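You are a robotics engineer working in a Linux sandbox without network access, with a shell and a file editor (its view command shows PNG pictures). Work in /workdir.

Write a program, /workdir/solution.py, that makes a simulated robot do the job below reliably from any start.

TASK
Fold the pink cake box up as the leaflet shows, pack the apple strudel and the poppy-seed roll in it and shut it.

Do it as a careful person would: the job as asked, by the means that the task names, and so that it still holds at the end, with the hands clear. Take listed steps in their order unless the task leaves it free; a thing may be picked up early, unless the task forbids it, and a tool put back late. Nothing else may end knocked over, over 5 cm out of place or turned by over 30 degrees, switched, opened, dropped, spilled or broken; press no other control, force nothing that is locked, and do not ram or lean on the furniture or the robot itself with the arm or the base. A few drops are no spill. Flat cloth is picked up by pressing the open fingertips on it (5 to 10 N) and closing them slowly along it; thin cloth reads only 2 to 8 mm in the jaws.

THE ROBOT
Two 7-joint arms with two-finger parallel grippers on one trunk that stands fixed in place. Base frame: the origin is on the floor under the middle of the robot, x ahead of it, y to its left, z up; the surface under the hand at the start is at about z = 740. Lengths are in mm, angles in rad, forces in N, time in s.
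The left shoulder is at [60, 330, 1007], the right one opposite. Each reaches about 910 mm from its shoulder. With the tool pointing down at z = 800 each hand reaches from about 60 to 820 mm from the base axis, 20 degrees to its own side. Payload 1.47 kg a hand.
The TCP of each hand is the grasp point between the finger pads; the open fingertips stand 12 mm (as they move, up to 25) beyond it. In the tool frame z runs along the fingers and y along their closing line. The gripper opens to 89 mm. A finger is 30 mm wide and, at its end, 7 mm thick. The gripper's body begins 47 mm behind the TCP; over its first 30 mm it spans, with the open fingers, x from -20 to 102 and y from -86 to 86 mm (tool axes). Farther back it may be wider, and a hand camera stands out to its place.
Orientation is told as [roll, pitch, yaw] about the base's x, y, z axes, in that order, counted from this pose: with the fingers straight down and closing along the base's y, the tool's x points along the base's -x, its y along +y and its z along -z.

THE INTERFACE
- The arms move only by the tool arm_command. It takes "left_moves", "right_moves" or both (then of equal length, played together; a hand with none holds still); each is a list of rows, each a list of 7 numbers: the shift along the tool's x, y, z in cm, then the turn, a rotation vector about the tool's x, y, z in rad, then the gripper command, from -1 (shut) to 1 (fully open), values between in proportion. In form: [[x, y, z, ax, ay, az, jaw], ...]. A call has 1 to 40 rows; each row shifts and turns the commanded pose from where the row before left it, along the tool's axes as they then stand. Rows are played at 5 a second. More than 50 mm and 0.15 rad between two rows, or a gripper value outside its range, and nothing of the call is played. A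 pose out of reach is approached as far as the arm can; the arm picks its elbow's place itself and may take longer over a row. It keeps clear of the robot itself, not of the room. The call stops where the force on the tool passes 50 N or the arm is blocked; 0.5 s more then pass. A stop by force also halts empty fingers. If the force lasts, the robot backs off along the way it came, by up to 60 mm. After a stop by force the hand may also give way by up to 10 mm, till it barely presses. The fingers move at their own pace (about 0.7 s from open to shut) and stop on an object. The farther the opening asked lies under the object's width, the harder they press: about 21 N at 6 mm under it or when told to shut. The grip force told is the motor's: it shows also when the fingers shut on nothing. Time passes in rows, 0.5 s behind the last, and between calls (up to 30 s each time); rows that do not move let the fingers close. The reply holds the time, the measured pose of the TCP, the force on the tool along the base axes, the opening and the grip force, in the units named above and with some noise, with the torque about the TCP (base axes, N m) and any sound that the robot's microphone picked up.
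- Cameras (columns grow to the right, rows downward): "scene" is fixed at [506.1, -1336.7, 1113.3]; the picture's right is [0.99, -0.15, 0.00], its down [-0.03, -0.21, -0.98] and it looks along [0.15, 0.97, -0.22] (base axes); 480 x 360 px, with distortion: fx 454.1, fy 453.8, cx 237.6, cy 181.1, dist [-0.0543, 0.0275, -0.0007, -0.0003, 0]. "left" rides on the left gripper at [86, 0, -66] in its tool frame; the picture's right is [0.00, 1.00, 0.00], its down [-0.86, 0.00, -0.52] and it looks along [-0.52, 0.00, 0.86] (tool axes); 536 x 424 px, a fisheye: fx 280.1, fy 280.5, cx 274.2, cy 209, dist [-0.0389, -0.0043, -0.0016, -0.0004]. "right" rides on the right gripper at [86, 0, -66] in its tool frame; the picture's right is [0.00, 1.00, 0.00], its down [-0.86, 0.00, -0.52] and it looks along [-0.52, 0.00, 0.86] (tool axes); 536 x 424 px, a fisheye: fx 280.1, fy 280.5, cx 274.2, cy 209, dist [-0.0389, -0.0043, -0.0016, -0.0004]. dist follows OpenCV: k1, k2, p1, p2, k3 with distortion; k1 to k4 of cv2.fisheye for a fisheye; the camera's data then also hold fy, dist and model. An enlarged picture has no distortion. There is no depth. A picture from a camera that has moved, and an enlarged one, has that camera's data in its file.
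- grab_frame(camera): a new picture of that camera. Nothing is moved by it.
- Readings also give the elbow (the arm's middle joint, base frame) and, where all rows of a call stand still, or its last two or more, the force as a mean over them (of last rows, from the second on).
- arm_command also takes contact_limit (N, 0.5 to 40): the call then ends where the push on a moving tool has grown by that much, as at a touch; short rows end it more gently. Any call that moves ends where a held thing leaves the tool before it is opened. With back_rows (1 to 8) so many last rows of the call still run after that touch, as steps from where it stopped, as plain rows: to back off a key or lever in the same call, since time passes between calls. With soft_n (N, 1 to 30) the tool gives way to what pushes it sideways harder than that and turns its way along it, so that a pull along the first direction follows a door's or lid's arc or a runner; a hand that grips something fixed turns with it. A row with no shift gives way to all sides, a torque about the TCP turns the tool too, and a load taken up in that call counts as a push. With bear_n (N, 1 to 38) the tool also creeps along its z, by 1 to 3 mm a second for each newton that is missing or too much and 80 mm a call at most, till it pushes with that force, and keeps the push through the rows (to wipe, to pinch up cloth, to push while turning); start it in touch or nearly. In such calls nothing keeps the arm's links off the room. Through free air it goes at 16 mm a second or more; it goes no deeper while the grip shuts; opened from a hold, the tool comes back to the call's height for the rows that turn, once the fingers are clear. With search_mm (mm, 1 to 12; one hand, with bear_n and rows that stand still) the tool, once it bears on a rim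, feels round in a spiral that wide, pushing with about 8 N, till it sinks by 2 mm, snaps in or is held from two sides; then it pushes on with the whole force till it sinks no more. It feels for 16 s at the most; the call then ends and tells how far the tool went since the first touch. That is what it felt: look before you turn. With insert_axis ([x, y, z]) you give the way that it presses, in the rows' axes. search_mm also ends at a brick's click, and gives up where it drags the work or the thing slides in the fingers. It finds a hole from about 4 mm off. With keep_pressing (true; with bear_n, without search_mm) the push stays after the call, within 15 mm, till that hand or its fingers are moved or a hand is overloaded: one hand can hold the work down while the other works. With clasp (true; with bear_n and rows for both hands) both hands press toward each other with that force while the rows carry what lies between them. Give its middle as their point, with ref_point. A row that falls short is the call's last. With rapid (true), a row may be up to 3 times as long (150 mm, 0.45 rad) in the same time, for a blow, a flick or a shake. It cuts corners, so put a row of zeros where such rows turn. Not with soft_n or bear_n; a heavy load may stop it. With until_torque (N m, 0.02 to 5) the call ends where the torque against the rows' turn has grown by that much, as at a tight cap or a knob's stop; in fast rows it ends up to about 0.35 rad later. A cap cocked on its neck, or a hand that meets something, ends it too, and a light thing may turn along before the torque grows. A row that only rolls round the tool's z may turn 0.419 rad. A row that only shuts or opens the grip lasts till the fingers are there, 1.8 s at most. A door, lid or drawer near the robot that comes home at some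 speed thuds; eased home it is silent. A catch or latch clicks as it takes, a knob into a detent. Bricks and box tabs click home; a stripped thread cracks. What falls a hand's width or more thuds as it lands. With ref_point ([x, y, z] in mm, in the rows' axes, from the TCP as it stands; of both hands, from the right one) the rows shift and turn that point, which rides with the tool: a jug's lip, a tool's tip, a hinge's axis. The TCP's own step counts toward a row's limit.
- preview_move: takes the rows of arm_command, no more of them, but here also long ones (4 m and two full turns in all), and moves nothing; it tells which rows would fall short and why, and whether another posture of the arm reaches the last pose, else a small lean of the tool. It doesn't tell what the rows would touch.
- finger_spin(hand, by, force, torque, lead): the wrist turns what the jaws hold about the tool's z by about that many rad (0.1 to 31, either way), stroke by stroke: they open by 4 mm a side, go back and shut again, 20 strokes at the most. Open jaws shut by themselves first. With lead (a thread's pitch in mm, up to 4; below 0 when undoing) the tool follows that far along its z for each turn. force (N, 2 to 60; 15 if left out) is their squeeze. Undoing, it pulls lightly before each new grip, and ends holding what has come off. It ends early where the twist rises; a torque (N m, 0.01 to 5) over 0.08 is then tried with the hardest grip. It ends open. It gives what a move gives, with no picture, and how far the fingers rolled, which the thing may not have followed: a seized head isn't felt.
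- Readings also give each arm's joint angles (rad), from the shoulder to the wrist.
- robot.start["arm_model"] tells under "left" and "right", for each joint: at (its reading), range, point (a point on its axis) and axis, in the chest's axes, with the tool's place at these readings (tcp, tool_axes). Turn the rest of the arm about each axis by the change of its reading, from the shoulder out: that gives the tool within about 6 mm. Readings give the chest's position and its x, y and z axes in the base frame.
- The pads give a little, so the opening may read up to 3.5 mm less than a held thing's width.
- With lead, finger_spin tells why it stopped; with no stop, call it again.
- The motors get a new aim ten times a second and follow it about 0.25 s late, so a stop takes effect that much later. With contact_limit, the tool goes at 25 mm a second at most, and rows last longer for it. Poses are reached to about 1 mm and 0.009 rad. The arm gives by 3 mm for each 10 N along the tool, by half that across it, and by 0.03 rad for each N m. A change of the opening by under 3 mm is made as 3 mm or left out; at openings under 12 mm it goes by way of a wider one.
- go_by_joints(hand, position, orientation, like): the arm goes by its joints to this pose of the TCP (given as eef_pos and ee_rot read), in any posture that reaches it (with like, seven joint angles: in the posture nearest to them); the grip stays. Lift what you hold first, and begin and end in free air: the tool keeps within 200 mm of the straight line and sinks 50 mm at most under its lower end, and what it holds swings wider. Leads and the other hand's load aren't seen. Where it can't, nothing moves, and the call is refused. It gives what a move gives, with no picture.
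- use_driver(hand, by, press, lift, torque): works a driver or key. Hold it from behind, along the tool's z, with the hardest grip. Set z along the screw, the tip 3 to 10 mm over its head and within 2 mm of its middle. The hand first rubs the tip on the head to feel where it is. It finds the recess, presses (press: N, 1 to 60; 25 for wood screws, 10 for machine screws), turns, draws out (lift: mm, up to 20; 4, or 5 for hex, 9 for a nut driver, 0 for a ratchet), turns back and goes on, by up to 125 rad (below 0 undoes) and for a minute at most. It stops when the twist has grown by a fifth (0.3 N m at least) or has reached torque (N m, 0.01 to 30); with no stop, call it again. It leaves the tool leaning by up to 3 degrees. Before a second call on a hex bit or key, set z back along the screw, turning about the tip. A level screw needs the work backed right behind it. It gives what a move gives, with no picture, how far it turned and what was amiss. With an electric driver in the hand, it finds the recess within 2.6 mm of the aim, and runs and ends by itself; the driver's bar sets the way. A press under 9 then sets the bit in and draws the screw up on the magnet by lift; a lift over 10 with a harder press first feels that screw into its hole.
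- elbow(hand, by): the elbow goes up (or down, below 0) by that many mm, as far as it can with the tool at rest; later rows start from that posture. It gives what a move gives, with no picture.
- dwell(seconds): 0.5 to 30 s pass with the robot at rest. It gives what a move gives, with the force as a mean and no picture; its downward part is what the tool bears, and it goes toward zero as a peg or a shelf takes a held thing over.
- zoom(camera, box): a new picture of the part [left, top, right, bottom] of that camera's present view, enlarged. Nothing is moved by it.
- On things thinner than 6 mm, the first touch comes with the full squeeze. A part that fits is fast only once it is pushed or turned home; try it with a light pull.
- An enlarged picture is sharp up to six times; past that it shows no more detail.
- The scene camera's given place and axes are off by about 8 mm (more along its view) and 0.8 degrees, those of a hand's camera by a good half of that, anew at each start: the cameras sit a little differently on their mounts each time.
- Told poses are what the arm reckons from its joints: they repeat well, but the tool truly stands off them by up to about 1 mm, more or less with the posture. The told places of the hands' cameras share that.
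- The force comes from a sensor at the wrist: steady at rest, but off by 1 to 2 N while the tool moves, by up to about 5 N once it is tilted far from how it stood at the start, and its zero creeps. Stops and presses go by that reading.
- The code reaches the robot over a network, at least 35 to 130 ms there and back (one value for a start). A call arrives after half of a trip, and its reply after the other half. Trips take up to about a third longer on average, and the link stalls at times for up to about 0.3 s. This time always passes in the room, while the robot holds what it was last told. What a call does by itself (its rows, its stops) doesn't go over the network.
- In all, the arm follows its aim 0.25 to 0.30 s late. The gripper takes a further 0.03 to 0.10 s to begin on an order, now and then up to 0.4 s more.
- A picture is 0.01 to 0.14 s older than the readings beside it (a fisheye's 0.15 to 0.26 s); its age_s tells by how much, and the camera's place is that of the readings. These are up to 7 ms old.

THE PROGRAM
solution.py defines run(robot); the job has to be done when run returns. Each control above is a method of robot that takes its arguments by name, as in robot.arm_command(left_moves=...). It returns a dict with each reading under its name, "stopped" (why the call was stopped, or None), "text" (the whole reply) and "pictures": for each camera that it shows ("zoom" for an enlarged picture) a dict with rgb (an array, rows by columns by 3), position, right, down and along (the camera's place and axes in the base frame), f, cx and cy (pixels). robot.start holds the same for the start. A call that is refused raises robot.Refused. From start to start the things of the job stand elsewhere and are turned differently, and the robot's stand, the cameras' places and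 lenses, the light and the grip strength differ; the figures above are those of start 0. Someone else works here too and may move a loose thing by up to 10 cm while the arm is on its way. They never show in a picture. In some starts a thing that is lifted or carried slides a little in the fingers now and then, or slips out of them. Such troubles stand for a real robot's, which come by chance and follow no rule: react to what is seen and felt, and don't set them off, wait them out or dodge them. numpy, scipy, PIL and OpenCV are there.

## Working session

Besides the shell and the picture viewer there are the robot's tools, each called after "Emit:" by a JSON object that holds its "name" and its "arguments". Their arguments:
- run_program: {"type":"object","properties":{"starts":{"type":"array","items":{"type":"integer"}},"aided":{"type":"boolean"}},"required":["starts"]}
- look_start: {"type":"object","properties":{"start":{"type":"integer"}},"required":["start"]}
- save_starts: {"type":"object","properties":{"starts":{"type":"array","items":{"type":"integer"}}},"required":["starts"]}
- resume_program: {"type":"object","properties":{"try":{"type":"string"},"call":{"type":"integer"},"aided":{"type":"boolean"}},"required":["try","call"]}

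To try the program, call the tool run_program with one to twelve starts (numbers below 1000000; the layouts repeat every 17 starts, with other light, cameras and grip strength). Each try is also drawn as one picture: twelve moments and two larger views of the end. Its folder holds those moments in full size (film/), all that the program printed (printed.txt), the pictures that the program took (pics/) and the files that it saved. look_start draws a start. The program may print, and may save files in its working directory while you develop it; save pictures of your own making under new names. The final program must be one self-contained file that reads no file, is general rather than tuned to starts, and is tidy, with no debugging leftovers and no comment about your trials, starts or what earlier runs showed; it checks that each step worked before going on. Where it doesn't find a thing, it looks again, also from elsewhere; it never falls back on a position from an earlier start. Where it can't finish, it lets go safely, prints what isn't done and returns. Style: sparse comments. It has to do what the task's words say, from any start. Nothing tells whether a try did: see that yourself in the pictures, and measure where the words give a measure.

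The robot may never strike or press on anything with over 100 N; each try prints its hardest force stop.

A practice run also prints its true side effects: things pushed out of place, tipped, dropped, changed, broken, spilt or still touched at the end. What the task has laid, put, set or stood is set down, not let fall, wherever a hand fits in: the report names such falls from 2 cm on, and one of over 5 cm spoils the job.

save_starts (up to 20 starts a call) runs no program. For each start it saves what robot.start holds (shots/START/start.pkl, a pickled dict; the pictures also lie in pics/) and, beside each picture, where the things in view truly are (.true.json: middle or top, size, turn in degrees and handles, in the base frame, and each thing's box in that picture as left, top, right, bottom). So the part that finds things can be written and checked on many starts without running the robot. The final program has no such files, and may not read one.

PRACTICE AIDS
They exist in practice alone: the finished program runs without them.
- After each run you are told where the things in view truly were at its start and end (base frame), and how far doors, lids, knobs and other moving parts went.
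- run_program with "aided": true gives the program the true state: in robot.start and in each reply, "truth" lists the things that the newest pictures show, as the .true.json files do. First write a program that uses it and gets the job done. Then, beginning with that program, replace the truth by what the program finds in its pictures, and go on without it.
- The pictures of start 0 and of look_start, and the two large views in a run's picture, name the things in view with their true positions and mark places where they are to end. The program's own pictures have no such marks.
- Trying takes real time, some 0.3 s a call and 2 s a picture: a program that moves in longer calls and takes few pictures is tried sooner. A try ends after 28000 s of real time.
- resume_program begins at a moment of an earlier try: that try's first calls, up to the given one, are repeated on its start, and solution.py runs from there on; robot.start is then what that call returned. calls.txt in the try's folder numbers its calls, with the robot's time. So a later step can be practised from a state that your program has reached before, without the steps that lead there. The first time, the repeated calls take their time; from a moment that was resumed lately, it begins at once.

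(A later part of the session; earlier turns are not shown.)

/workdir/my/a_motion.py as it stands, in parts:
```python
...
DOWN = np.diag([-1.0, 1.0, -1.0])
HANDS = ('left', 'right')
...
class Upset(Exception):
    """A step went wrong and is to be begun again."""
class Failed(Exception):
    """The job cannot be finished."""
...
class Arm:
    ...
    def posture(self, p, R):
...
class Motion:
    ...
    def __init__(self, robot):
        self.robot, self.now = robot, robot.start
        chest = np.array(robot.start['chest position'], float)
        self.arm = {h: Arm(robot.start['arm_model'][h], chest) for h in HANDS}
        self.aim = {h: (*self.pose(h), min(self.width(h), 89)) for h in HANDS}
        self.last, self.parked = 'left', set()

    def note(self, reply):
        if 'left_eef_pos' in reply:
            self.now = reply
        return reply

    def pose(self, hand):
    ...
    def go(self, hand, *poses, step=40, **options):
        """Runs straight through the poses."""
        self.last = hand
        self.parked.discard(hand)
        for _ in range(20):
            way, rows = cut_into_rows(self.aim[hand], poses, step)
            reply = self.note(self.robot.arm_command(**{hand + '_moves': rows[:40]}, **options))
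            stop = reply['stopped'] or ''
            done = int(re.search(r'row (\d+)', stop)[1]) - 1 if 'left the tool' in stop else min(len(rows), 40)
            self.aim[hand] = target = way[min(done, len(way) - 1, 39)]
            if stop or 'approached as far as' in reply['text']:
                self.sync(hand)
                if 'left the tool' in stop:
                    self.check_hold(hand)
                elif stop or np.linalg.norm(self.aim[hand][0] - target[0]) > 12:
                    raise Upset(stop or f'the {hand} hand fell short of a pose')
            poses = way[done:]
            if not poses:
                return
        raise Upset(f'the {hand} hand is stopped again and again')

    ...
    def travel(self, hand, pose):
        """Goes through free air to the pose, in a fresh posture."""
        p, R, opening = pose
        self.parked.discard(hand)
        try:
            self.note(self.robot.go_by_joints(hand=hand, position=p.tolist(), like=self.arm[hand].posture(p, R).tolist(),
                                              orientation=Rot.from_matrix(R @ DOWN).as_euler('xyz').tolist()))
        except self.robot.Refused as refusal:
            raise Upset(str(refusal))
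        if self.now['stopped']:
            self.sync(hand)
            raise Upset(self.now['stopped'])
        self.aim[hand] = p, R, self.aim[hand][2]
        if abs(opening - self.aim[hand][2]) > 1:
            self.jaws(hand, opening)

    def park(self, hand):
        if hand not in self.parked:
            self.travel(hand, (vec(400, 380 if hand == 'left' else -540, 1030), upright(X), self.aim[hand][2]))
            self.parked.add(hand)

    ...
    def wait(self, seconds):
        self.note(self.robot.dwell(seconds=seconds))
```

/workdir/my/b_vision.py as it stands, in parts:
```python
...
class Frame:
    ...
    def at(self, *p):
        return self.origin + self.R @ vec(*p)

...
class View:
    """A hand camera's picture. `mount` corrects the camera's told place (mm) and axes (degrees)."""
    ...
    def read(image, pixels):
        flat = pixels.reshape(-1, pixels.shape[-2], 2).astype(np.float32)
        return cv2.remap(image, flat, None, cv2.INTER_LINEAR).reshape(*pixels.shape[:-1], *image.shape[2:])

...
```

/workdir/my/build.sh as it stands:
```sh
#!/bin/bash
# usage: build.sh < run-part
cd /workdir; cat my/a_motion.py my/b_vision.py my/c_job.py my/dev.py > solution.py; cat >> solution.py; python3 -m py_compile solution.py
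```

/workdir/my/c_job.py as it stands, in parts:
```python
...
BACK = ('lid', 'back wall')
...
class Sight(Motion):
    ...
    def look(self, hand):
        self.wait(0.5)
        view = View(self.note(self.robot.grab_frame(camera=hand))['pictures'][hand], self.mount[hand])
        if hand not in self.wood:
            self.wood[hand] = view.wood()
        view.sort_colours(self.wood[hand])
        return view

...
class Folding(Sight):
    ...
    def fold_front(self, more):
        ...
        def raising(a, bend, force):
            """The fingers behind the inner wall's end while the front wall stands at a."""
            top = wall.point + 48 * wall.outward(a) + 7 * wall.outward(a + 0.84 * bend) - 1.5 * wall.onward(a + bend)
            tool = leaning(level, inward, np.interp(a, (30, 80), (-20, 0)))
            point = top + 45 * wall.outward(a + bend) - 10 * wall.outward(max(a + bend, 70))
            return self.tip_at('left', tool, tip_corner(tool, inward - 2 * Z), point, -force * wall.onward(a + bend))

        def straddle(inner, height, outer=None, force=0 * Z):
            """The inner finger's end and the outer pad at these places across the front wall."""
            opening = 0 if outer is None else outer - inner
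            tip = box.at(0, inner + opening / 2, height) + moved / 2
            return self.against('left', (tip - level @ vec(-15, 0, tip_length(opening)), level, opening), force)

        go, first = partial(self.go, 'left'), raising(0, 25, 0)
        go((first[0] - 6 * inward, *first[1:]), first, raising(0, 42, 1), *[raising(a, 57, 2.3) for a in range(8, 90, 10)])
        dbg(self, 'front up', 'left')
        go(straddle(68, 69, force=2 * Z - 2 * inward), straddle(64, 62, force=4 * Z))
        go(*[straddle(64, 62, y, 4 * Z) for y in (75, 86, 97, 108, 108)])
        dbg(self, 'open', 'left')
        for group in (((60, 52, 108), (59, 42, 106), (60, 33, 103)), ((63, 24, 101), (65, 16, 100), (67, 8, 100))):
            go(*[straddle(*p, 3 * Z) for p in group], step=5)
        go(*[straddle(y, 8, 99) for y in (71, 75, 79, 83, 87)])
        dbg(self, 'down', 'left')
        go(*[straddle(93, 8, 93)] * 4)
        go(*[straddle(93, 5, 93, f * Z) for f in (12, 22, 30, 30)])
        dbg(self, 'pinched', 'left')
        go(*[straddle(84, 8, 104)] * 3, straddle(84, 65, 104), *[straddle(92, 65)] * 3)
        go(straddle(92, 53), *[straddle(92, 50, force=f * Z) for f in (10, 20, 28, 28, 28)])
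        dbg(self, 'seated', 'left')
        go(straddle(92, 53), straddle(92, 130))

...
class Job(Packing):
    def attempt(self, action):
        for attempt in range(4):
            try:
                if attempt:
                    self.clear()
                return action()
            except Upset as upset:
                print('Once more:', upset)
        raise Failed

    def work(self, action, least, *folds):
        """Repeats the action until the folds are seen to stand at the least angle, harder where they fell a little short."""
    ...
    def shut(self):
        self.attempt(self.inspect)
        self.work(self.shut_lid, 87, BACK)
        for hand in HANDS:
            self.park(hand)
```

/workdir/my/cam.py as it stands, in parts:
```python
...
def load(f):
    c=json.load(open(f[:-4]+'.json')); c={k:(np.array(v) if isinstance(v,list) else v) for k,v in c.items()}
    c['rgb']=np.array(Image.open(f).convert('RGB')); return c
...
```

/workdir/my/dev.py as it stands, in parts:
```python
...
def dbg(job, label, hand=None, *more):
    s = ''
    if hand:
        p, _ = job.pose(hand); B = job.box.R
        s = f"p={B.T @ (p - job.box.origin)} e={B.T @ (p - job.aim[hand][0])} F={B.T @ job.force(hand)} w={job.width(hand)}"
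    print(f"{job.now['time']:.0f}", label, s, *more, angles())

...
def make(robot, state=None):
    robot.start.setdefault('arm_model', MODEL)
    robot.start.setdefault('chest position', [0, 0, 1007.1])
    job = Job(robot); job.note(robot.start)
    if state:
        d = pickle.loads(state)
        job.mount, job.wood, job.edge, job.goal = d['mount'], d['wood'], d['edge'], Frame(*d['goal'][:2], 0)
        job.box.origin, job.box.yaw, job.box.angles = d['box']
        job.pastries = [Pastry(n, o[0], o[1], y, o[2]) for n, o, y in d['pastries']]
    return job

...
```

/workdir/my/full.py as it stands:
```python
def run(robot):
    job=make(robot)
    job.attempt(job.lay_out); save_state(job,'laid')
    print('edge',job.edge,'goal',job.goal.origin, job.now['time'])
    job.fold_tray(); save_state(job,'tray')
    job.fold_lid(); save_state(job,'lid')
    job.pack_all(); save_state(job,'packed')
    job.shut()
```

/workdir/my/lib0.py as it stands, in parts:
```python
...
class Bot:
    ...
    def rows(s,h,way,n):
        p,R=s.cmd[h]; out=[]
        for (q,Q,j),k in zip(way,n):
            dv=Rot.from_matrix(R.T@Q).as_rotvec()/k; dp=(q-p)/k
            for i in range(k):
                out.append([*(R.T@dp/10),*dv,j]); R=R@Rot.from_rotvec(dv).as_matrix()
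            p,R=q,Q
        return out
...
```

View /workdir/runs/064_start0/film.png

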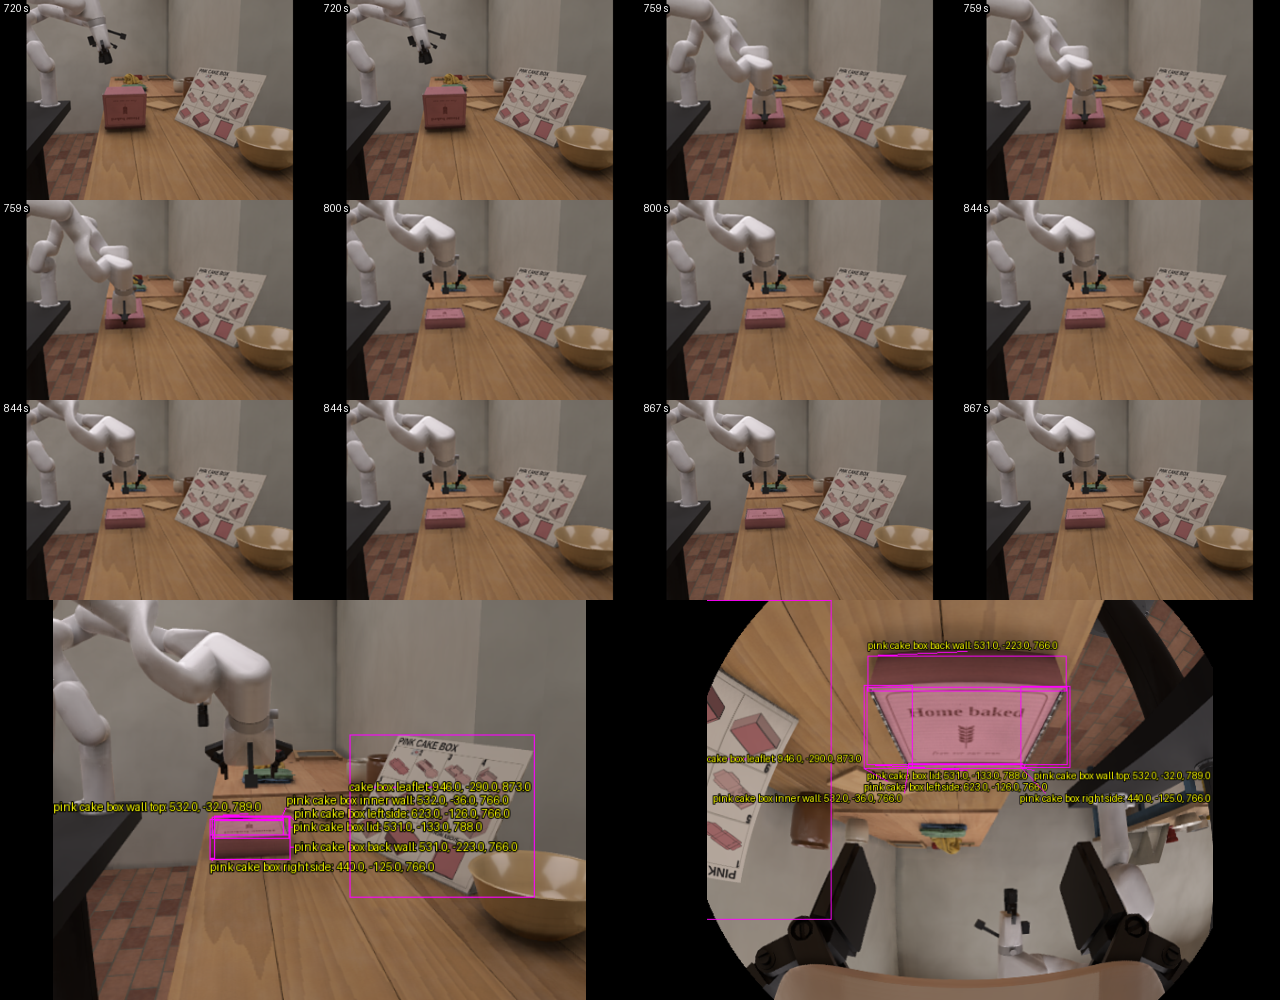

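```bash
cd /workdir; ls runs | tail -3; ls start0/pics shots | head -40
```

```text
062_start0
063_start0
064_start0
shots:
0
1
10
11
12
13
14
15
16
2
3
4
5
6
7
8
9

start0/pics:
000_left.json
000_left.png
000_right.json
000_right.png
000_scene.json
000_scene.png
```

```bash
cd /workdir; ls runs | head -12; ls runs/00[1-3]*/pics | head -30; ls my/*.png; find runs -name "*zoom*.png" | head -20
```

```text
002_start7
003_start2
004_start7
005_start6
006_start6
007_start0
008_start0
009_start0
010_start0
011_start0
012_start0
013_start0
runs/002_start7/pics:
000_left.json
000_left.png
000_right.json
000_right.png
000_scene.json
000_scene.png
001_zoom.json
001_zoom.png
002_zoom.json
002_zoom.png
003_zoom.json
003_zoom.png
004_zoom.json
004_zoom.png
005_zoom.json
005_zoom.png
006_zoom.json
006_zoom.png
007_zoom.json
007_zoom.png
008_zoom.json
008_zoom.png
009_zoom.json
009_zoom.png

runs/003_start2/pics:
000_left.json
000_left.png
000_right.json
my/all_left_0.png
my/all_left_1.png
my/all_right_0.png
my/all_right_1.png
my/all_scene_0.png
my/all_scene_1.png
my/blank.png
my/leaf.png
my/m.png
my/m2.png
runs/015_start0/pics/033_zoom.png
runs/015_start0/pics/030_zoom.png
runs/015_start0/pics/015_zoom.png
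runs/036_start8/pics/083_zoom.png
runs/036_start8/pics/101_zoom.png
runs/036_start8/pics/097_zoom.png
runs/040_start8/pics/167_zoom.png
runs/040_start8/pics/165_zoom.png
runs/040_start8/pics/161_zoom.png
runs/035_start8/pics/101_zoom.png
runs/035_start8/pics/091_zoom.png
runs/035_start8/pics/089_zoom.png
runs/035_start8/pics/097_zoom.png
runs/035_start8/pics/082_zoom.png
runs/042_start8/pics/169_zoom.png
runs/042_start8/pics/175_zoom.png
runs/042_start8/pics/173_zoom.png
runs/049_start8/pics/229_zoom.png
runs/049_start8/pics/233_zoom.png
runs/049_start8/pics/243_zoom.png
```

View /workdir/my/leaf.png

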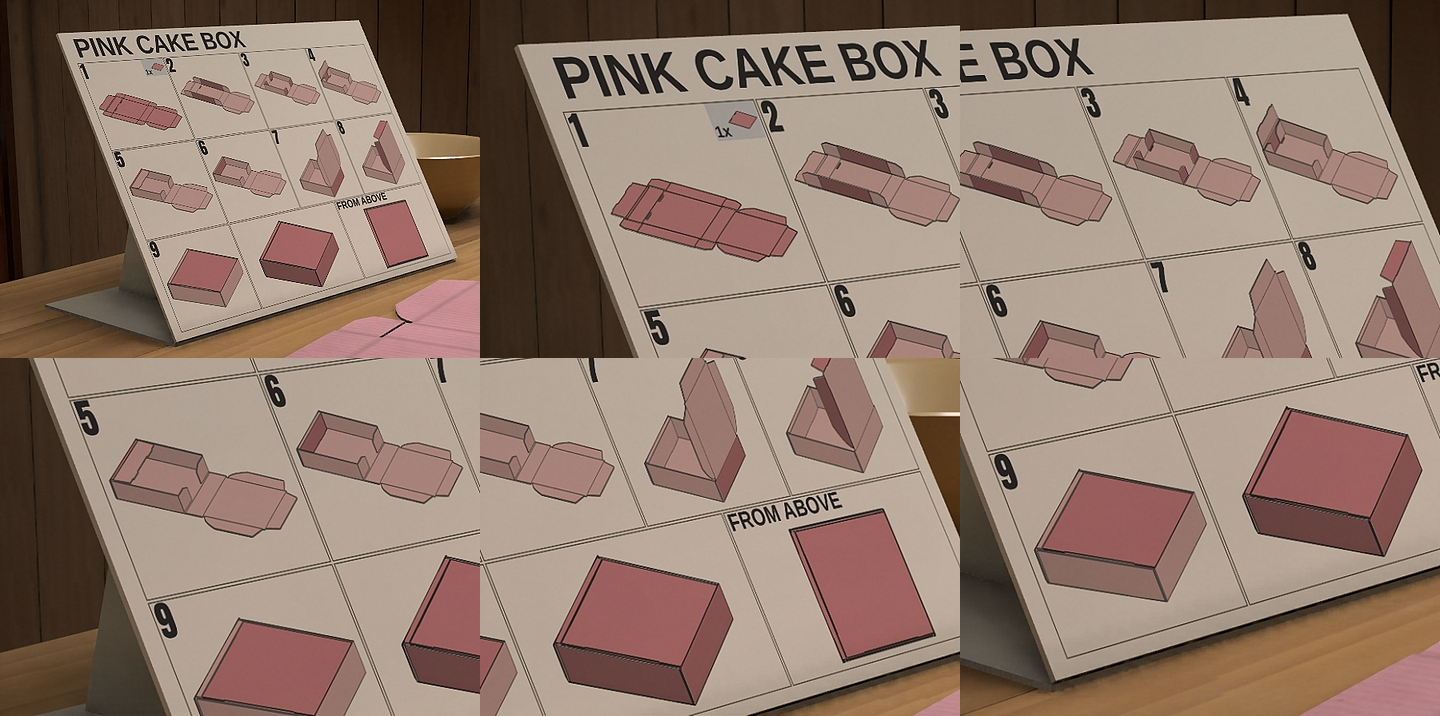

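```bash
cd /workdir; grep -c SOUND runs/0[456]*/printed.txt | tr '\n' ' '; grep -h SOUND runs/*/printed.txt | sort | uniq -c | sort -rn | head; grep -n -A6 "front up" runs/061_start0/printed.txt runs/061_start6/printed.txt | cut -c1-220
```

```text
runs/040_start8/printed.txt:0 runs/041_start8/printed.txt:0 runs/042_start8/printed.txt:0 runs/043_start8/printed.txt:0 runs/044_start8/printed.txt:0 runs/045_start8/printed.txt:0 runs/046_start8/printed.txt:0 runs/047_start8/printed.txt:0 runs/048_start8/printed.txt:0 runs/049_start8/printed.txt:0 runs/050_start8/printed.txt:0 runs/051_start0/printed.txt:0 runs/052_start0/printed.txt:0 runs/053_start0/printed.txt:0 runs/054_start0/printed.txt:0 runs/055_start0/printed.txt:1 runs/055_start15/printed.txt:1 runs/056_start15/printed.txt:0 runs/057_start0/printed.txt:0 runs/057_start6/printed.txt:0 runs/058_start15/printed.txt:0 runs/058_start8/printed.txt:0 runs/059_start25/printed.txt:0 runs/059_start32/printed.txt:0 runs/060_start0/printed.txt:0 runs/061_start0/printed.txt:1 runs/061_start6/printed.txt:1 runs/062_start0/printed.txt:0 runs/063_start0/printed.txt:0 runs/064_start0/printed.txt:0       6   SOUND heard: click, click
runs/061_start0/printed.txt:36:310 front up p=[  5.4  66.4 103.4] e=[-0.1  0.5  1. ] F=[-0.   1.   2.7] w=0.0 Rfear=93 innerwall=17 fwall=91 Lfear=93 |530 -201 -1
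runs/061_start0/printed.txt-37-313 open p=[ 5.7 82.2 88. ] e=[-0.2 -2.   2.4] F=[-0.7 -0.3  3.4] w=44.8 Rfear=96 walltop=60 Lfear=96 |530 -201 -1
runs/061_start0/printed.txt-38-319 down p=[ 4.4 86.8 34.3] e=[-1.6 -3.4 -2.2] F=[ 1.  -6.1 -0.2] w=18.4 Rfear=90 Rside=90 innerwall=91 walltop=77 fwall=89 Lfear=90 Lside=90 |530 -201 -1
runs/061_start0/printed.txt-39-  SOUND heard: click, click
runs/061_start0/printed.txt-40-322 pinched p=[ 5.3 90.6 32.4] e=[ 4.1 -7.4 24.8] F=[-6.9  2.5 28.8] w=9.2 innerwall=100 walltop=80 |530 -201 -1
runs/061_start0/printed.txt-41-326 seated p=[ 5.4 88.4 77.7] e=[ 3.4 -7.5 24.1] F=[-3.3  0.9 28.6] w=0.0 innerwall=86 walltop=93 |530 -201 -1
runs/061_start0/printed.txt-42-    v22 pink  share=0.98 doubt=0.9 err=[ 1.2  1.5 -0.1] 
--
runs/061_start6/printed.txt:36:312 front up p=[  5.7  66.  104. ] e=[0.1 0.1 1.6] F=[-0.   1.3  2.2] w=0.0 innerwall=12 Rfear=94 walltop=40 fwall=91 Lfear=94 |539 -199 -1
runs/061_start6/printed.txt-37-315 open p=[ 5.5 81.4 88.3] e=[-0.5 -2.8  2.7] F=[ 0.3 -0.8  3.4] w=43.9 Rfear=97 walltop=63 Lfear=97 |539 -199 -1
runs/061_start6/printed.txt-38-321 down p=[ 5.1 88.2 35.9] e=[-1.  -2.  -0.6] F=[ 0.6 -4.3 -0.2] w=15.6 Rside=90 innerwall=99 Rfear=90 walltop=73 fwall=89 Lside=90 Lfear=90 |539 -199 -1
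runs/061_start6/printed.txt-39-  SOUND heard: click, click
runs/061_start6/printed.txt-40-324 pinched p=[ 5.2 90.7 34.4] e=[ 4.1 -7.3 27. ] F=[-8.   4.8 32.9] w=9.6 walltop=81 |539 -199 -1
runs/061_start6/printed.txt-41-328 seated p=[ 6.7 89.1 77.8] e=[ 4.7 -6.8 24.4] F=[-2.9  1.6 27.8] w=0.0 innerwall=88 walltop=91 |539 -199 -1
runs/061_start6/printed.txt-42-    v22 pink  share=0.95 doubt=1.0 err=[ 0.2  1.1 -0.1] far front ear=84/90
```

```bash
cd /workdir; python3 - <<'EOF'
s=open('my/a_motion.py').read()
s=s.replace('''        self.last, self.parked = 'left', set()

    def note(self, reply):
        if 'left_eef_pos' in reply:
            self.now = reply
        return reply
''','''        self.last, self.parked, self.clicks = 'left', set(), 0

    def note(self, reply):
        if 'left_eef_pos' in reply:
            self.now = reply
        self.clicks += sum(line.count('click') for line in reply['text'].splitlines() if line.startswith('heard'))
        return reply

    def call(self, control, **arguments):
        try:
            return self.note(getattr(self.robot, control)(**arguments))
        except self.robot.Refused as refusal:
            raise Upset(str(refusal))
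''')
s=s.replace("reply = self.note(self.robot.arm_command(**{hand + '_moves': rows[:40]}, **options))","reply = self.call('arm_command', **{hand + '_moves': rows[:40]}, **options)")
s=s.replace('''        try:
            self.note(self.robot.go_by_joints(hand=hand, position=p.tolist(), like=self.arm[hand].posture(p, R).tolist(),
                                              orientation=Rot.from_matrix(R @ DOWN).as_euler('xyz').tolist()))
        except self.robot.Refused as refusal:
            raise Upset(str(refusal))
''','''        self.call('go_by_joints', hand=hand, position=p.tolist(), like=self.arm[hand].posture(p, R).tolist(),
                  orientation=Rot.from_matrix(R @ DOWN).as_euler('xyz').tolist())
''')
s=s.replace("self.note(self.robot.dwell(seconds=seconds))","self.call('dwell', seconds=seconds)")
open('my/a_motion.py','w').write(s)

s=open('my/c_job.py').read()
s=s.replace("View(self.note(self.robot.grab_frame(camera=hand))['pictures'][hand]","View(self.call('grab_frame', camera=hand)['pictures'][hand]")
s=s.replace('''        def straddle(inner, height, outer=None, force=0 * Z):
            """The inner finger's end and the outer pad at these places across the front wall."""
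            opening = 0 if outer is None else outer - inner
            tip = box.at(0, inner + opening / 2, height) + moved / 2
''','''        def straddle(inner, height, outer=None, force=0 * Z, x=0):
            """The inner finger's end and the outer pad at these places across the front wall."""
            opening = 0 if outer is None else outer - inner
            tip = box.at(x, inner + opening / 2, height) + moved / 2
''')
s=s.replace('''        go(*[straddle(93, 8, 93)] * 4)
        go(*[straddle(93, 5, 93, f * Z) for f in (12, 22, 30, 30)])
        dbg(self, 'pinched', 'left')
        go(*[straddle(84, 8, 104)] * 3, straddle(84, 65, 104), *[straddle(92, 65)] * 3)
''','''        for x in (0, -35, 35):
            pinch = partial(straddle, x=x)
            if x:
                go(*[pinch(84, 8, 104)] * 2)
            go(*[pinch(93, 8, 93)] * 4)
            go(*[pinch(93, 5, 93, f * Z) for f in (12, 22, 30, 30)])
            dbg(self, 'pinched', 'left')
            go(*[pinch(84, 8, 104)] * 3)
            if self.clicks >= clicks + 2:
                break
        go(pinch(84, 65, 104), *[straddle(92, 65)] * 3)
''')
s=s.replace('''        go, first = partial(self.go, 'left'), raising(0, 25, 0)
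''','''        go, first, clicks = partial(self.go, 'left'), raising(0, 25, 0), self.clicks
''')
s=s.replace('''                print('Once more:', upset)
        raise Failed

    def work''','''                print('Once more:', upset)
        raise Failed('a step kept going wrong')

    def work''')
s=s.replace('''                print('Once more:', upset)
        raise Failed

    def move_box''','''                print('Once more:', upset)
        raise Failed(f'the {folds[0][0]} does not stay folded')

    def move_box''')
s=s.replace('''        self.work(self.shut_lid, 87, BACK)
        for hand in HANDS:
            self.park(hand)''','''        self.work(self.shut_lid, 86, BACK)

    def let_go(self):
        for step in (self.clear, *[partial(self.park, hand) for hand in HANDS]):
            try:
                step()
            except Upset as upset:
                print('While drawing back:', upset)''')
open('my/c_job.py','w').write(s)
open('my/d_run.py','w').write('''

def run(robot):
    job = Job(robot)
    to_do = [('finding the blank and sliding it into reach', partial(job.attempt, job.lay_out)),
             ('folding the sides, the ears and the front wall', job.fold_tray),
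             ('folding the wings, the flap and the back wall', job.fold_lid),
             ('packing the pastries', job.pack_all),
             ('shutting the lid', job.shut)]
    try:
        while to_do:
            to_do[0][1]()
            to_do.pop(0)
        print('The box is folded, packed and shut.')
    except Failed as failure:
        print(f'Given up, as {failure}. Not done:', '; '.join(name for name, _ in to_do))
    job.let_go()
''')
EOF
sed -i "s/job = Job(robot); job.note(robot.start)/job = Job(robot); job.note({'text': '', **robot.start})/" my/dev.py
my/build.sh < my/d_run.py
```

```text
(no output)
```

Emit:
{"name": "run_program", "arguments": {"starts": [6,14], "aided": true}}

```text
start 6: the program ran to its end; ended at 522 s after 288 calls; force stops 0; side effects: none; picture: runs/065_start6/film.png
truly, at the start (base frame, mm): pink cake box middle [588.0, -74.0, 741.0], turned -169.0 degrees; apple strudel middle [830.0, 161.0, 769.0], turned -180.0 degrees; pink cake box inside top [589.0, -76.0, 743.0], turned -169.0 degrees; poppy-seed roll middle [746.0, 161.0, 769.0], turned -180.0 degrees; pink cake box right side middle [475.0, -95.0, 741.0], turned to 0.0 degrees (shut 90.0, open 0.0); pink cake box right back ear middle [497.0, -214.0, 741.0], turned to 0.0 degrees (shut 90.0, open 0.0); pink cake box inner wall middle [556.0, 98.0, 741.0], turned to 0.0 degrees (shut 90.0, open 0.0); pink cake box right front ear middle [452.0, 25.0, 741.0], turned to -0.0 degrees (shut 90.0, open 0.0); pink cake box back wall middle [611.0, -193.0, 741.0], turned to -0.0 degrees (shut 90.0, open 0.0); pink cake box wall top middle [561.0, 71.0, 741.0], turned to -0.0 degrees (shut 90.0, open 0.0); pink cake box right lid wing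 middle [528.0, -329.0, 741.0], turned to 0.0 degrees (shut 90.0, open 0.0); pink cake box front wall middle [566.0, 45.0, 741.0], turned to -0.0 degrees (shut 90.0, open 0.0); pink cake box lid middle [632.0, -306.0, 741.0], turned to 0.0 degrees (shut 90.0, open 0.0); pink cake box left side middle [702.0, -53.0, 741.0], turned to 0.0 degrees (shut 90.0, open 0.0); pink cake box left back ear middle [724.0, -171.0, 741.0], turned to 0.0 degrees (shut 90.0, open 0.0); pink cake box left front ear middle [679.0, 67.0, 741.0], turned to -0.0 degrees (shut 90.0, open 0.0)
truly, at the end (base frame, mm): pink cake box middle [538.0, -125.0, 742.0], turned -179.0 degrees; apple strudel middle [830.0, 161.0, 769.0], turned -180.0 degrees; pink cake box inside top [538.0, -126.0, 743.0], turned -179.0 degrees; poppy-seed roll middle [746.0, 161.0, 769.0], turned -180.0 degrees; pink cake box lid flap middle [543.0, -472.0, 742.0], turned to 0.2 degrees (shut 90.0, open 0.0); pink cake box right lid wing middle [435.0, -366.0, 742.0], turned to 0.9 degrees (shut 90.0, open 0.0); pink cake box lid middle [541.0, -361.0, 741.0], turned to 0.0 degrees (shut 90.0, open 0.0); pink cake box left lid wing middle [647.0, -363.0, 742.0], turned to 0.4 degrees (shut 90.0, open 0.0); pink cake box right back ear middle [475.0, -221.0, 765.0], turned to 84.8 degrees (shut 90.0, open 0.0); pink cake box back wall middle [540.0, -245.0, 742.0], turned to -0.0 degrees (shut 90.0, open 0.0)
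truly, parts that move: pink cake box right side turns from 90 (shut) to 0 (open) degrees: 0 at the start, 0 to 157.8 on the way, 90.5 at the end; pink cake box right back ear turns from 90 (shut) to 0 (open) degrees: 0 at the start, -68.6 to 165.8 on the way, 84.8 at the end; pink cake box inner wall turns from 90 (shut) to 0 (open) degrees: 0 at the start, 0 to 109.3 on the way, 85.5 at the end; pink cake box right front ear turns from 90 (shut) to 0 (open) degrees: -0 at the start, -68.6 to 163.1 on the way, 89.6 at the end; pink cake box back wall turns from 90 (shut) to 0 (open) degrees: -0 at the start, -0.1 to 0.3 on the way, -0 at the end; pink cake box wall top turns from 90 (shut) to 0 (open) degrees: -0 at the start, -0 to 97.7 on the way, 93.6 at the end; pink cake box right lid wing turns from 90 (shut) to 0 (open) degrees: 0 at the start, 0 to 0.9 on the way, 0.9 at the end; pink cake box front wall turns from 90 (shut) to 0 (open) degrees: -0 at the start, -0.1 to 90.7 on the way, 89.4 at the end
25.6] F=[-7.7  4.  31.2] w=9.6 walltop=81 |544 -192 1
300 seated p=[ 5.8 88.6 77.8] e=[ 3.7 -7.3 24.2] F=[-2.8  1.7 28.8] w=0.0 innerwall=86 walltop=94 |544 -192 1
    v21 pink  share=0.99 doubt=1.0 err=[-0.1  1.2 -0.2] inner wall=90/85
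321 dragged p=[ -7.8 120.   27.3] e=[ 2.  -0.8  4. ] F=[ 1.1 -3.3  7.6] w=0.0  |537 -141 2
    v22 pink  share=0.99 doubt=0.9 err=[-0.1  1.6 -0.2] inner wall=90/85
339 dragged p=[-0.3 70.1 27.6] e=[ 2.1 -1.3  4.2] F=[ 0.6 -2.9  7.1] w=0.0  |533 -126 2
    v23 pink  share=0.98 doubt=1.0 err=[0.1 0.6 0.2] inner wall=90/85
362 hold p=[  39.3 -226.3   30.1] e=[11.8 -2.4 18.5] F=[ 5.5  0.1 26.2] w=0.0  |533 -126 2
    v24 pink  share=1.02 doubt=1.1 err=[-1.  -0.9  0. ]
370 pried p=[-100.1 -195.4   54. ] e=[-0.4  0.2  0.3] F=[ 0.1 -0.4 -0.1] w=0.0 8.0  |534 -126 2
Once more: the fingers lost the panel's edge
    v25 pink  share=0.98 doubt=1.0 err=[ 0.1  1.  -0.1] inner wall=90/86
397 hold p=[  39.6 -226.5   30.2] e=[11.5 -1.6 18.8] F=[ 5.3  0.7 26.5] w=0.0  |534 -126 2
    v26 pink  share=1.01 doubt=1.1 err=[-1.  -0.7 -0.2]
405 pried p=[-100.6 -195.6   53.8] e=[-0.3 -0.1  0.1] F=[ 0.5 -0.4 -0.1] w=0.0 8.0  |535 -126 2
Once more: the fingers lost the panel's edge
    v27 pink  share=0.98 doubt=0.9 err=[ 0.   1.1 -0.4] inner wall=90/86
431 hold p=[  39.6 -226.7   30.1] e=[10.  -3.  16.9] F=[ 5.5 -1.  22.8] w=0.0  |535 -126 2
    v28 pink  share=1.02 doubt=1.1 err=[-1.1 -0.4 -0.5]
438 pried p=[ -99.1 -195.4   53.8] e=[0.2 0.1 0.1] F=[ 0.5 -0.7 -0.2] w=0.0 8.0  |537 -126 1
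Once more: the fingers lost the panel's edge
    v29 pink  share=0.99 doubt=1.0 err=[0.5 0.4 0.4] inner wall=90/86
464 hold p=[  40.2 -226.4   30.1] e=[10.6 -2.6 17. ] F=[ 5.7 -0.9 23. ] w=0.0  |536 -125 1
    v30 pink  share=1.01 doubt=1.1 err=[-0.6 -1.1  0.2]
473 pried p=[-101.8 -195.6   52.9] e=[-0.3 -0.1 -0.9] F=[ 0.3 -0.7 -0.5] w=0.0 8.0  |538 -125 1
Once more: the fingers lost the panel's edge
    v31 pink  share=0.99 doubt=1.0 err=[0.9 0.7 0.1] inner wall=90/86
501 hold p=[  39.3 -226.1   30.1] e=[11.8 -2.  18.6] F=[ 5.7 -0.7 26.1] w=0.0  |537 -125 1
    v32 pink  share=1.01 doubt=1.1 err=[-0.2 -0.8 -0.1]
508 pried p=[-101.2 -195.2   53.4] e=[ 0.1  0.2 -0.4] F=[ 0.7 -0.1 -0.6] w=0.0 8.0  |539 -125 1
Once more: the fingers lost the panel's edge
    v33 pink  share=0.98 doubt=1.0 err=[ 0.6  1.1 -0.2] inner wall=90/86
Given up, as the near wing does not stay folded. Not done: folding the wings, the flap and the back wall; packing the pastries; shutting the lid

start 14: the program ran to its end; ended at 792 s after 414 calls; force stops 0; side effects: none; picture: runs/065_start14/film.png
truly, at the start (base frame, mm): pink cake box middle [572.0, -300.0, 741.0], turned -179.0 degrees; apple strudel middle [593.0, 68.0, 769.0], turned -4.0 degrees; pink cake box inside top [572.0, -302.0, 743.0], turned -179.0 degrees; poppy-seed roll middle [677.0, 62.0, 769.0], turned -4.0 degrees; folded green t-shirt middle [648.0, 720.0, 771.0], turned -89.0 degrees; folded blue t-shirt middle [640.0, 711.0, 750.0], turned -91.0 degrees; pink cake box right side middle [457.0, -302.0, 741.0], turned to 0.0 degrees (shut 90.0, open 0.0); pink cake box right front ear middle [454.0, -180.0, 741.0], turned to -0.0 degrees (shut 90.0, open 0.0); pink cake box right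 back ear middle [459.0, -423.0, 741.0], turned to 0.0 degrees (shut 90.0, open 0.0); pink cake box front wall middle [570.0, -179.0, 741.0], turned to -0.0 degrees (shut 90.0, open 0.0); pink cake box wall top middle [569.0, -152.0, 741.0], turned to -0.0 degrees (shut 90.0, open 0.0); pink cake box inner wall middle [569.0, -125.0, 741.0], turned to 0.0 degrees (shut 90.0, open 0.0); pink cake box back wall middle [574.0, -421.0, 741.0], turned to -0.0 degrees (shut 90.0, open 0.0)
truly, at the end (base frame, mm): pink cake box middle [526.0, -160.0, 741.0], turned -177.0 degrees; apple strudel middle [527.0, -204.0, 758.0], turned 93.0 degrees; pink cake box inside top [527.0, -162.0, 743.0], turned -177.0 degrees; poppy-seed roll middle [525.0, -128.0, 758.0], turned 92.0 degrees; pink cake box right back ear middle [467.0, -257.0, 766.0], turned to 89.4 degrees (shut 90.0, open 0.0); pink cake box back wall middle [531.0, -258.0, 766.0], turned to 87.3 degrees (shut 90.0, open 0.0); pink cake box left back ear middle [595.0, -250.0, 765.0], turned to 89.4 degrees (shut 90.0, open 0.0)
truly, parts that move: pink cake box right side turns from 90 (shut) to 0 (open) degrees: 0 at the start, 0 to 156.7 on the way, 89.5 at the end; pink cake box right front ear turns from 90 (shut) to 0 (open) degrees: -0 at the start, -65.2 to 162 on the way, 89.6 at the end; pink cake box right back ear turns from 90 (shut) to 0 (open) degrees: 0 at the start, -65.2 to 163.4 on the way, 89.4 at the end; pink cake box front wall turns from 90 (shut) to 0 (open) degrees: -0 at the start, -0.1 to 90.8 on the way, 89.4 at the end; pink cake box wall top turns from 90 (shut) to 0 (open) degrees: -0 at the start, -0 to 97.2 on the way, 93 at the end; pink cake box inner wall turns from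 90 (shut) to 0 (open) degrees: 0 at the start, 0 to 109.2 on the way, 86.1 at the end; pink cake box back wall turns from 90 (shut) to 0 (open) degrees: -0 at the start, -0.2 to 90.5 on the way, 87.3 at the end; pink cake box right lid wing turns from 90 (shut) to 0 (open) degrees: 0 at the start, 0 to 157.5 on the way, 90.2 at the end
TOP stopped in row 11 (left hand): the force on the tool changed by as much as was asked; the commanded pose now lies on the row's line, as far along as the tool got
617 down p=[ -1.  -41.5  32.7] e=[-0.1 -0.1  0.1] F=[ 0.   0.6 -2.2] w=46.8 Rbear=84 lid=30 bwall=31 Lbear=86 |526 -160 3
    v37 pink  share=1.00 doubt=1.2 err=[ 1.   0.6 -0.6] 
    v38 apple share=0.80 doubt=1.7 err=[-2.6 -0.7  0. ] -1
    v39 pink  share=1.00 doubt=1.2 err=[ 0.8  0.8 -0.5] 
    v40 poppy share=0.84 doubt=1.5 err=[ 0.  -2.2  0. ] -1
    v40 poppy share=0.44 doubt=2.1 err=[  1.2  -3.  -14. ] -1
    v41 poppy share=0.89 doubt=1.0 err=[0.2 0.8 0. ] -1
   grip 46.8 2.0 [-0.3  0.9  1. ]
    v42 poppy share=0.58 doubt=1.9 err=[-1.2 -3.1  0. ] -0
    v42 pink  share=1.00 doubt=0.8 err=[-0.5 -0.1 -0.8]
679 down p=[ 0.3 32.  30.1] e=[ 0.3 -0.   0.8] F=[-0.3  0.9 -1.2] w=46.8  |526 -160 3
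    v43 pink  share=0.99 doubt=1.1 err=[ 0.8  0.6 -0.5] 
    v44 poppy share=0.88 doubt=1.3 err=[ 2.6 -0.1  0. ] -0
    v45 pink  share=1.02 doubt=1.1 err=[ 0.8  0.6 -0.5] 
    v46 pink  share=0.85 doubt=0.8 err=[-1.1 -0.6 -0.9]
728 lid up p=[  -0.6 -165.3   80.1] e=[-0.6  0.4 -0.2] F=[ 0.4 -0.7  0.8] w=0.0 Rbear=86 lid=38 bwall=43 |526 -160 3
732 wall up p=[ -0.3 -80.2  95.6] e=[-0.3  0.2  0.8] F=[-0.4 -1.5  1.6] w=0.0 Rbear=90 lid=55 bwall=90 Lbear=90 |526 -160 3
733 lid down p=[ -0.2 -72.6  90.7] e=[-0.2  0.2  1.1] F=[ 1.2 -1.8  2.2] w=0.0 lid=65 |526 -160 3
739 forked p=[ -0.1  87.6 122.8] e=[-0.1  0.6  0.3] F=[ 0.   0.1 -0.3] w=36.4 lid=71 |526 -160 3
742 backed p=[  -0.4 -122.9   57. ] e=[-0.4  0.3 -0.1] F=[ 0.5 -0.1  0.8] w=0.0  |526 -160 3
745 bent p=[  0.7  73.  111.9] e=[0.7 0.8 0.2] F=[-0.   2.   0.3] w=36.8 lid=75 lidflap=99 bwall=86 |526 -160 3
746 tucked p=[ 0.2 79.7 86. ] e=[ 0.2  0.2 -0.1] F=[-0.2  1.7  0.1] w=36.8 lid=83 lidflap=102 bwall=88 |526 -160 3
748 free p=[ 0.3 95.9 84.7] e=[0.3 0.1 0.7] F=[-0.5  0.1  0.2] w=36.4 lid=86 lidflap=93 bwall=90 |526 -160 3
771 pressed p=[-0.4 97.7 64.5] e=[ 0.3 -0.1  1.8] F=[-0.2 -0.2  2.2] w=36.8 lid=92 lidflap=88 |526 -160 3
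773 released p=[-0.2 94.3 85.1] e=[-0.2 -0.3 -0.2] F=[-0.3  0.7 -0.7] w=36.4 bwall=88 |526 -160 3
774 unbacked p=[   0.4 -137.7   57.3] e=[0.4 0.5 0.2] F=[ 0.6 -0.   0.4] w=0.0  |526 -160 3
    v47 pink  share=1.00 doubt=1.6 err=[ 1.4 -1.2 -0.4] flap=78/87 near back ear=81/89 far back ear=84/89
    v48 pink  share=0.89 doubt=1.1 err=[ 1.1  0.4 -0.6] near back ear=81/89 far back ear=84/89
The box is folded, packed and shut.
```

```bash
cd /workdir; python3 - <<'EOF'
import pickle,glob
for r in ('065_start6','061_start6','065_start14','061_start0'):
    f=sorted(glob.glob(f'runs/{r}/t0*.state'))
    for g in f:
        d=pickle.load(open(g,'rb'))
        if d['box'][2]['inner wall']>80 and not d['box'][2]['near wing']>5: print(g,d['edge'],d['goal'],d['box'][0].round(1),round(d['box'][1],1))
EOF
cat runs/065_start14/printed.txt | cut -c1-200 | head -75
```

```text
runs/065_start6/t00309.8.state 408.0 [ 530. -200.  740.] [ 543.9 -190.8  740. ] 0.8
runs/065_start6/t00328.3.state 408.0 [ 530. -120.  740.] [ 536.9 -139.4  740. ] 1.8
runs/065_start6/t00346.2.state 408.0 [ 530. -120.  740.] [ 533.1 -125.4  740. ] 2.2
runs/065_start6/t00379.9.state 408.0 [ 530. -120.  740.] [ 534.1 -125.   740. ] 1.9
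runs/065_start6/t00414.7.state 408.0 [ 530. -120.  740.] [ 535.  -124.9  740. ] 1.6
runs/065_start6/t00449.5.state 408.0 [ 530. -120.  740.] [ 536.5 -124.6  740. ] 1.4
runs/065_start6/t00482.9.state 408.0 [ 530. -120.  740.] [ 537.9 -124.3  740. ] 1.1
runs/065_start6/t00519.0.state 408.0 [ 530. -120.  740.] [ 538.6 -123.9  740. ] 0.8
runs/061_start6/t00338.0.state 406.0 [ 530. -200.  740.] [ 539.2 -197.9  740. ] -1.1
runs/061_start6/t00356.4.state 406.0 [ 530. -120.  740.] [ 532.8 -138.2  740. ] -0.1
runs/061_start6/t00374.1.state 406.0 [ 530. -120.  740.] [ 531.6 -127.9  740. ] 0.1
runs/065_start14/t00333.1.state 410.0 [ 530.        -265.6363154  740.       ] [ 571.8 -268.7  740. ] 1.3
runs/065_start14/t00352.3.state 410.0 [ 530.        -157.6363154  740.       ] [ 545.  -182.9  740. ] 3.8
runs/065_start14/t00370.5.state 410.0 [ 530.        -157.6363154  740.       ] [ 536.4 -164.3  740. ] 4.6
runs/065_start14/t00387.0.state 410.0 [ 530.        -157.6363154  740.       ] [ 526.3 -159.7  740. ] 2.3
runs/061_start0/t00336.4.state 408.0 [ 530. -200.  740.] [ 531.2 -199.5  740. ] -1.1
runs/061_start0/t00355.0.state 408.0 [ 530. -120.  740.] [ 531.1 -139.6  740. ] -0.4
runs/061_start0/t00372.8.state 408.0 [ 530. -120.  740.] [ 530.1 -124.   740. ] -0.2
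    v2 apple share=0.86 doubt=2.2 err=[-1.9 -0.6  0. ] -1
    v2 poppy share=0.87 doubt=1.9 err=[ 0.3 -2.2  0. ] -1
    v5 pink  share=1.00 doubt=1.2 err=[ 0.9 -0.2 -0.4] mount=[-1.   1.3 -4.3 -0.  -0.2  0.1]
41 dragged p=[-37.2 161.7  26.9] e=[ 2.7 -1.2  4.5] F=[ 1.8 -1.9  7.4] w=0.0  |551 -276 4
    v6 pink  share=1.01 doubt=0.7 err=[ 0.5  0.8 -0.1]
59 dragged p=[ -35.3 -267.7   26.7] e=[ 3.2 -1.1  4.8] F=[ 2.6 -1.3  6.1] w=0.0  |537 -270 1
    v7 pink  share=1.00 doubt=0.7 err=[ 0.2  0.5 -0.1]
    v10 pink  share=0.99 doubt=1.1 err=[ 1.3  0.8 -0.2] mount=[ 0.8  1.6  2.9  0.2 -0.5 -0.3]
    v11 pink  share=1.00 doubt=0.7 err=[ 0.6  1.  -0.1]
106 hold p=[32.5 43.  30.8] e=[12.2 -4.3 29. ] F=[ 5.   1.4 25.4] w=0.0  |537 -270 1
    v12 pink  share=1.01 doubt=1.2 err=[ 0.4 -0.6 -0.1]
114 pried p=[-116.4   22.1   68. ] e=[-4.7 -0.3  1.8] F=[-9.9 -1.5  7.5] w=0.0 4.7 Rside=60 |539 -270 2
125 over p=[-53.3 -41.3  45.2] e=[0.8 0.3 4.1] F=[-1.6  1.5  8. ] w=0.0 Rbear=-65 Rside=157 Rfear=-65 |539 -270 2
    v13 pink  share=0.99 doubt=0.7 err=[-0.2  0.2 -0.4] 
148 hold p=[-27.   42.5  30.8] e=[-0.2 -8.2 23.2] F=[-7.6  2.4 26. ] w=0.0 Rbear=-34 Rside=90 Rfear=-34 |538 -270 2
    v14 pink  share=0.96 doubt=1.1 err=[ 0.2  1.3 -0.4]
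156 pried p=[112.5  22.6  67.7] e=[ 8.4 -2.5 11.4] F=[10.6 -0.7  9.1] w=0.0 6.1 Lside=61 |538 -270 2
168 over p=[ 48.6 -41.6  42.8] e=[ 7.4 -1.2 10.7] F=[ 7.4 -0.1 11.4] w=0.0 Lbear=-76 Lside=160 Lfear=-76 |538 -270 2
    v15 pink  share=0.99 doubt=0.7 err=[ 0.4  0.8 -0.7] 
195 hold p=[-28.   42.7  30.9] e=[ 4.6 -6.  24.6] F=[-1.9  2.1 24.5] w=0.0 Lbear=-41 Lside=92 Lfear=-41 |538 -270 2
    v16 pink  share=0.99 doubt=0.8 err=[ 1.1  0.5 -0.8]
201 ear p=[-71.3 -63.9  46.3] e=[-0.   0.1 -0.1] F=[ 0.6 -0.1  0.4] w=0.0 Rbear=163 Rside=82 |538 -270 2
209 ear p=[ 70.8 -63.7  46.9] e=[-0.5  0.2  0.5] F=[-0.7  0.   0. ] w=0.0 Rbear=84 Lbear=166 Lside=83 |538 -270 2
    v17 pink  share=1.01 doubt=0.7 err=[ 0.2  0.5 -0.6] 
236 hold p=[  0.1 -53.8  29.7] e=[ 6.5 -1.8 13.5] F=[-1.4  0.1 24.6] w=0.0 Lbear=86 |538 -270 2
    v18 pink  share=0.98 doubt=0.7 err=[-1.3 -1.  -1. ]
243 ear p=[-66.5  65.7  46.5] e=[0.3 0.1 0.1] F=[ 0.5  0.8 -0.2] w=0.0 Rfear=162 |538 -270 2
253 ear p=[61.7 70.3 45.1] e=[ 0.4 -0.   0.1] F=[-0.5 -0.2 -0.3] w=0.0 Rfear=87 Lfear=162 |538 -270 2
    v19 pink  share=0.99 doubt=0.7 err=[ 0.5  0.3 -0.6] 
280 hold p=[ -0.4 -53.6  29.8] e=[ 6.1 -1.6 13.6] F=[-1.3 -0.4 24.1] w=0.0 Lfear=87 |538 -270 2
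    v20 pink  share=0.89 doubt=1.0 err=[-1.1  1.6 -0.2]
287 pried p=[  2.4 174.2  70.8] e=[2.5 6.4 2.1] F=[1.  8.2 5.4] w=0.0 4.9 walltop=38 innerwall=20 |538 -271 2
293 front up p=[  3.7  67.4 105.2] e=[0.8 0.8 2.4] F=[1.5 1.1 2. ] w=0.0 Rfear=93 fwall=90 innerwall=15 Lfear=93 |538 -271 2
296 open p=[ 3.2 81.8 88.5] e=[-0.3 -2.6  2.7] F=[ 0.2 -0.5  3.3] w=44.0 Rside=84 Rfear=98 walltop=61 Lfear=97 |538 -271 2
  STOP stopped in row 6 (left hand): the held thing left the tool; the commanded pose is now the measured one
302 down p=[ 4.2 88.6 38.2] e=[ 0.7 -1.9  1.2] F=[ 1.2 -2.5 -0.2] w=22.8 Rside=90 Rfear=90 walltop=88 innerwall=75 Lside=90 Lfear=90 |539 -267 1 z=743.0 tilt=1
305 pinched p=[ 4.3 88.8 35.2] e=[ 4.8 -9.6 28.9] F=[-2.6  2.  31.6] w=22.0 walltop=85 innerwall=79 |539 -267 1
311 pinched p=[-28.4  93.2  31.9] e=[ 6.7 -5.2 24.3] F=[-1.1  5.7 26.9] w=19.2 walltop=72 innerwall=99 |518 -266 8
  STOP stopped in row 3 (left hand): the held thing left the tool; the commanded pose is now the measured one
  SOUND heard: click, click
318 pinched p=[39.4 90.4 32.1] e=[ 5.5 -7.8 26.9] F=[-1.3  1.5 27.9] w=9.6 walltop=81 |573 -270 2
323 seated p=[ 3.7 88.  78.3] e=[ 3.6 -8.  25.7] F=[-1.6  1.3 27.7] w=0.0 walltop=94 innerwall=85 |572 -269 2
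    v21 pink  share=0.99 doubt=1.0 err=[ 0.8 -0.7 -0.7] inner wall=90/85
345 dragged p=[-34.9 157.5  26.7] e=[ 1.4 -1.   3.9] F=[ 0.4 -3.8  8.4] w=0.0  |545 -183 4
    v22 pink  share=0.98 doubt=0.9 err=[ 1.   0.1 -0.2] inner wall=90/86
363 dragged p=[-6.  75.2 26.9] e=[ 2.1 -0.9  3.8] F=[ 1.1 -2.9  7.3] w=0.0  |536 -165 5
    v23 pink  share=0.99 doubt=0.9 err=[ 0.4  0.7 -0.4] inner wall=90/86
380 dragged p=[ -23.5 -266.8   26.8] e=[ 3.4 -0.7  4.8] F=[ 2.8 -0.6  6.1] w=0.0  |526 -160 3
    v24 pink  share=1.02 doubt=1.0 err=[ 0.3  0.3 -0.7] inner wall=90/86
404 hold p=[  39.6 -225.5   29.6] e=[12.1 -2.3 18.7] F=[ 5.6 -0.3 26.5] w=0.0  |526 -160 3
    v25 pink  share=1.00 doubt=1.2 err=[ 1.  -1.8 -0.6]
411 pried p=[-108.6 -200.    61.8] e=[-9.7 -3.9  8.4] F=[-11.    1.6   9.4] w=0.0 2.6 Rlidwing=62 |526 -160 3
422 over p=[ -58.7 -200.6   43.5] e=[-0.1 -1.   4.2] F=[-1.  -1.7  2.7] w=0.0 Rlidwing=158 |526 -160 3
    v26 pink  share=1.01 doubt=1.0 err=[-0.1  0.4 -0.7] 
447 hold p=[ -30.6 -183.8   31.1] e=[ -1.7 -10.   29.3] F=[-6.4 -0.  24.6] w=0.0 Rlidwing=92 |526 -160 3
    v27 pink  share=1.02 doubt=0.8 err=[ 1.9  0.7 -0.5]
454 pried p=[ 105.9 -201.8   59. ] e=[ 8.7 -1.4  9.9] F=[11.7 -1.6  7.9] w=0.0 4.9 Llidwing=57 |526 -160 3
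466 over p=[  53.9 -251.6   41.8] e=[ 2.1 -0.4  2.8] F=[3.6 0.  3.1] w=0.0 Llidwing=158 |526 -160 3
    v28 pink  share=1.01 doubt=1.0 err=[ 0.6  0.4 -0.8] 
493 hold p=[ -31.1 -184.6   31.3] e=[ 4.9 -3.7 27. ] F=[-1.8  8.3 23.4] w=0.0 Llidwing=92 |526 -161 3
    v29 pink  share=1.01 doubt=1.1 err=[ 1.9  0.1 -0.6]
500 pried p=[ -18.  -348.7   60.5] e=[ 1.6 -9.6  8.8] F=[ -1.6 -11.6  12.3] w=0.0 4.8 lidflap=60 |526 -160 3
511 over p=[ -18.2 -305.5   53.5] e=[ 0.1 -1.3  1. ] F=[ 0.5 -3.   1.4] w=0.0 lidflap=136 |526 -161 3
    v30 pink  share=1.01 doubt=1.1 err=[ 0.4 -0.1 -0.7] 
536 hold p=[-17.7  36.9  31. ] e=[ 5.6 -2.8 18.3] F=[-1.2  5.1 21.7] w=0.0 lidflap=79 |526 -160 3
    v31 pink  share=0.93 doubt=1.3 err=[ 2.2  1.3 -0.4]
544 pried p=[  -1.5 -247.2  185.8] e=[ 1.1 -3.7  5.1] F=[ 0.1 -6.1  9.1] w=0.0 1.8 lid=62 |526 -160 3
553 lid up p=[   0.1 -186.    50.7] e=[ 0.1 -2.4  0.4] F=[ 0.2 -3.7  1.1] w=0.0 bwall=8 |526 -160 3
557 wall up p=[  -0.2 -114.1   97.6] e=[-0.2 -1.9  1.8] F=[-0.7 -3.7  4. ] w=0.0 Rlidwing=90 Rbear=94 lid=59 bwall=68 Lbear=89 |527 -160 3
    v32 pink  share=0.99 doubt=1.1 err=[ 0.4 -0.1 -0.5] 
    v33 pink  share=1.02 doubt=1.2 err=[ 1.   0.6 -0.5] 
    v34 apple share=0.71 doubt=1.7 err=[-0.9 -2.8  0. ] -1
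    v34 apple share=0.75 doubt=1.6 err=[ -0.7  -6.7 -14. ] -1
    v35 apple share=0.61 doubt=1.4 err=[-1.7  0.8  0. ] -1
   grip 47.2 2.3 [0.5 0.7 1.8]
```

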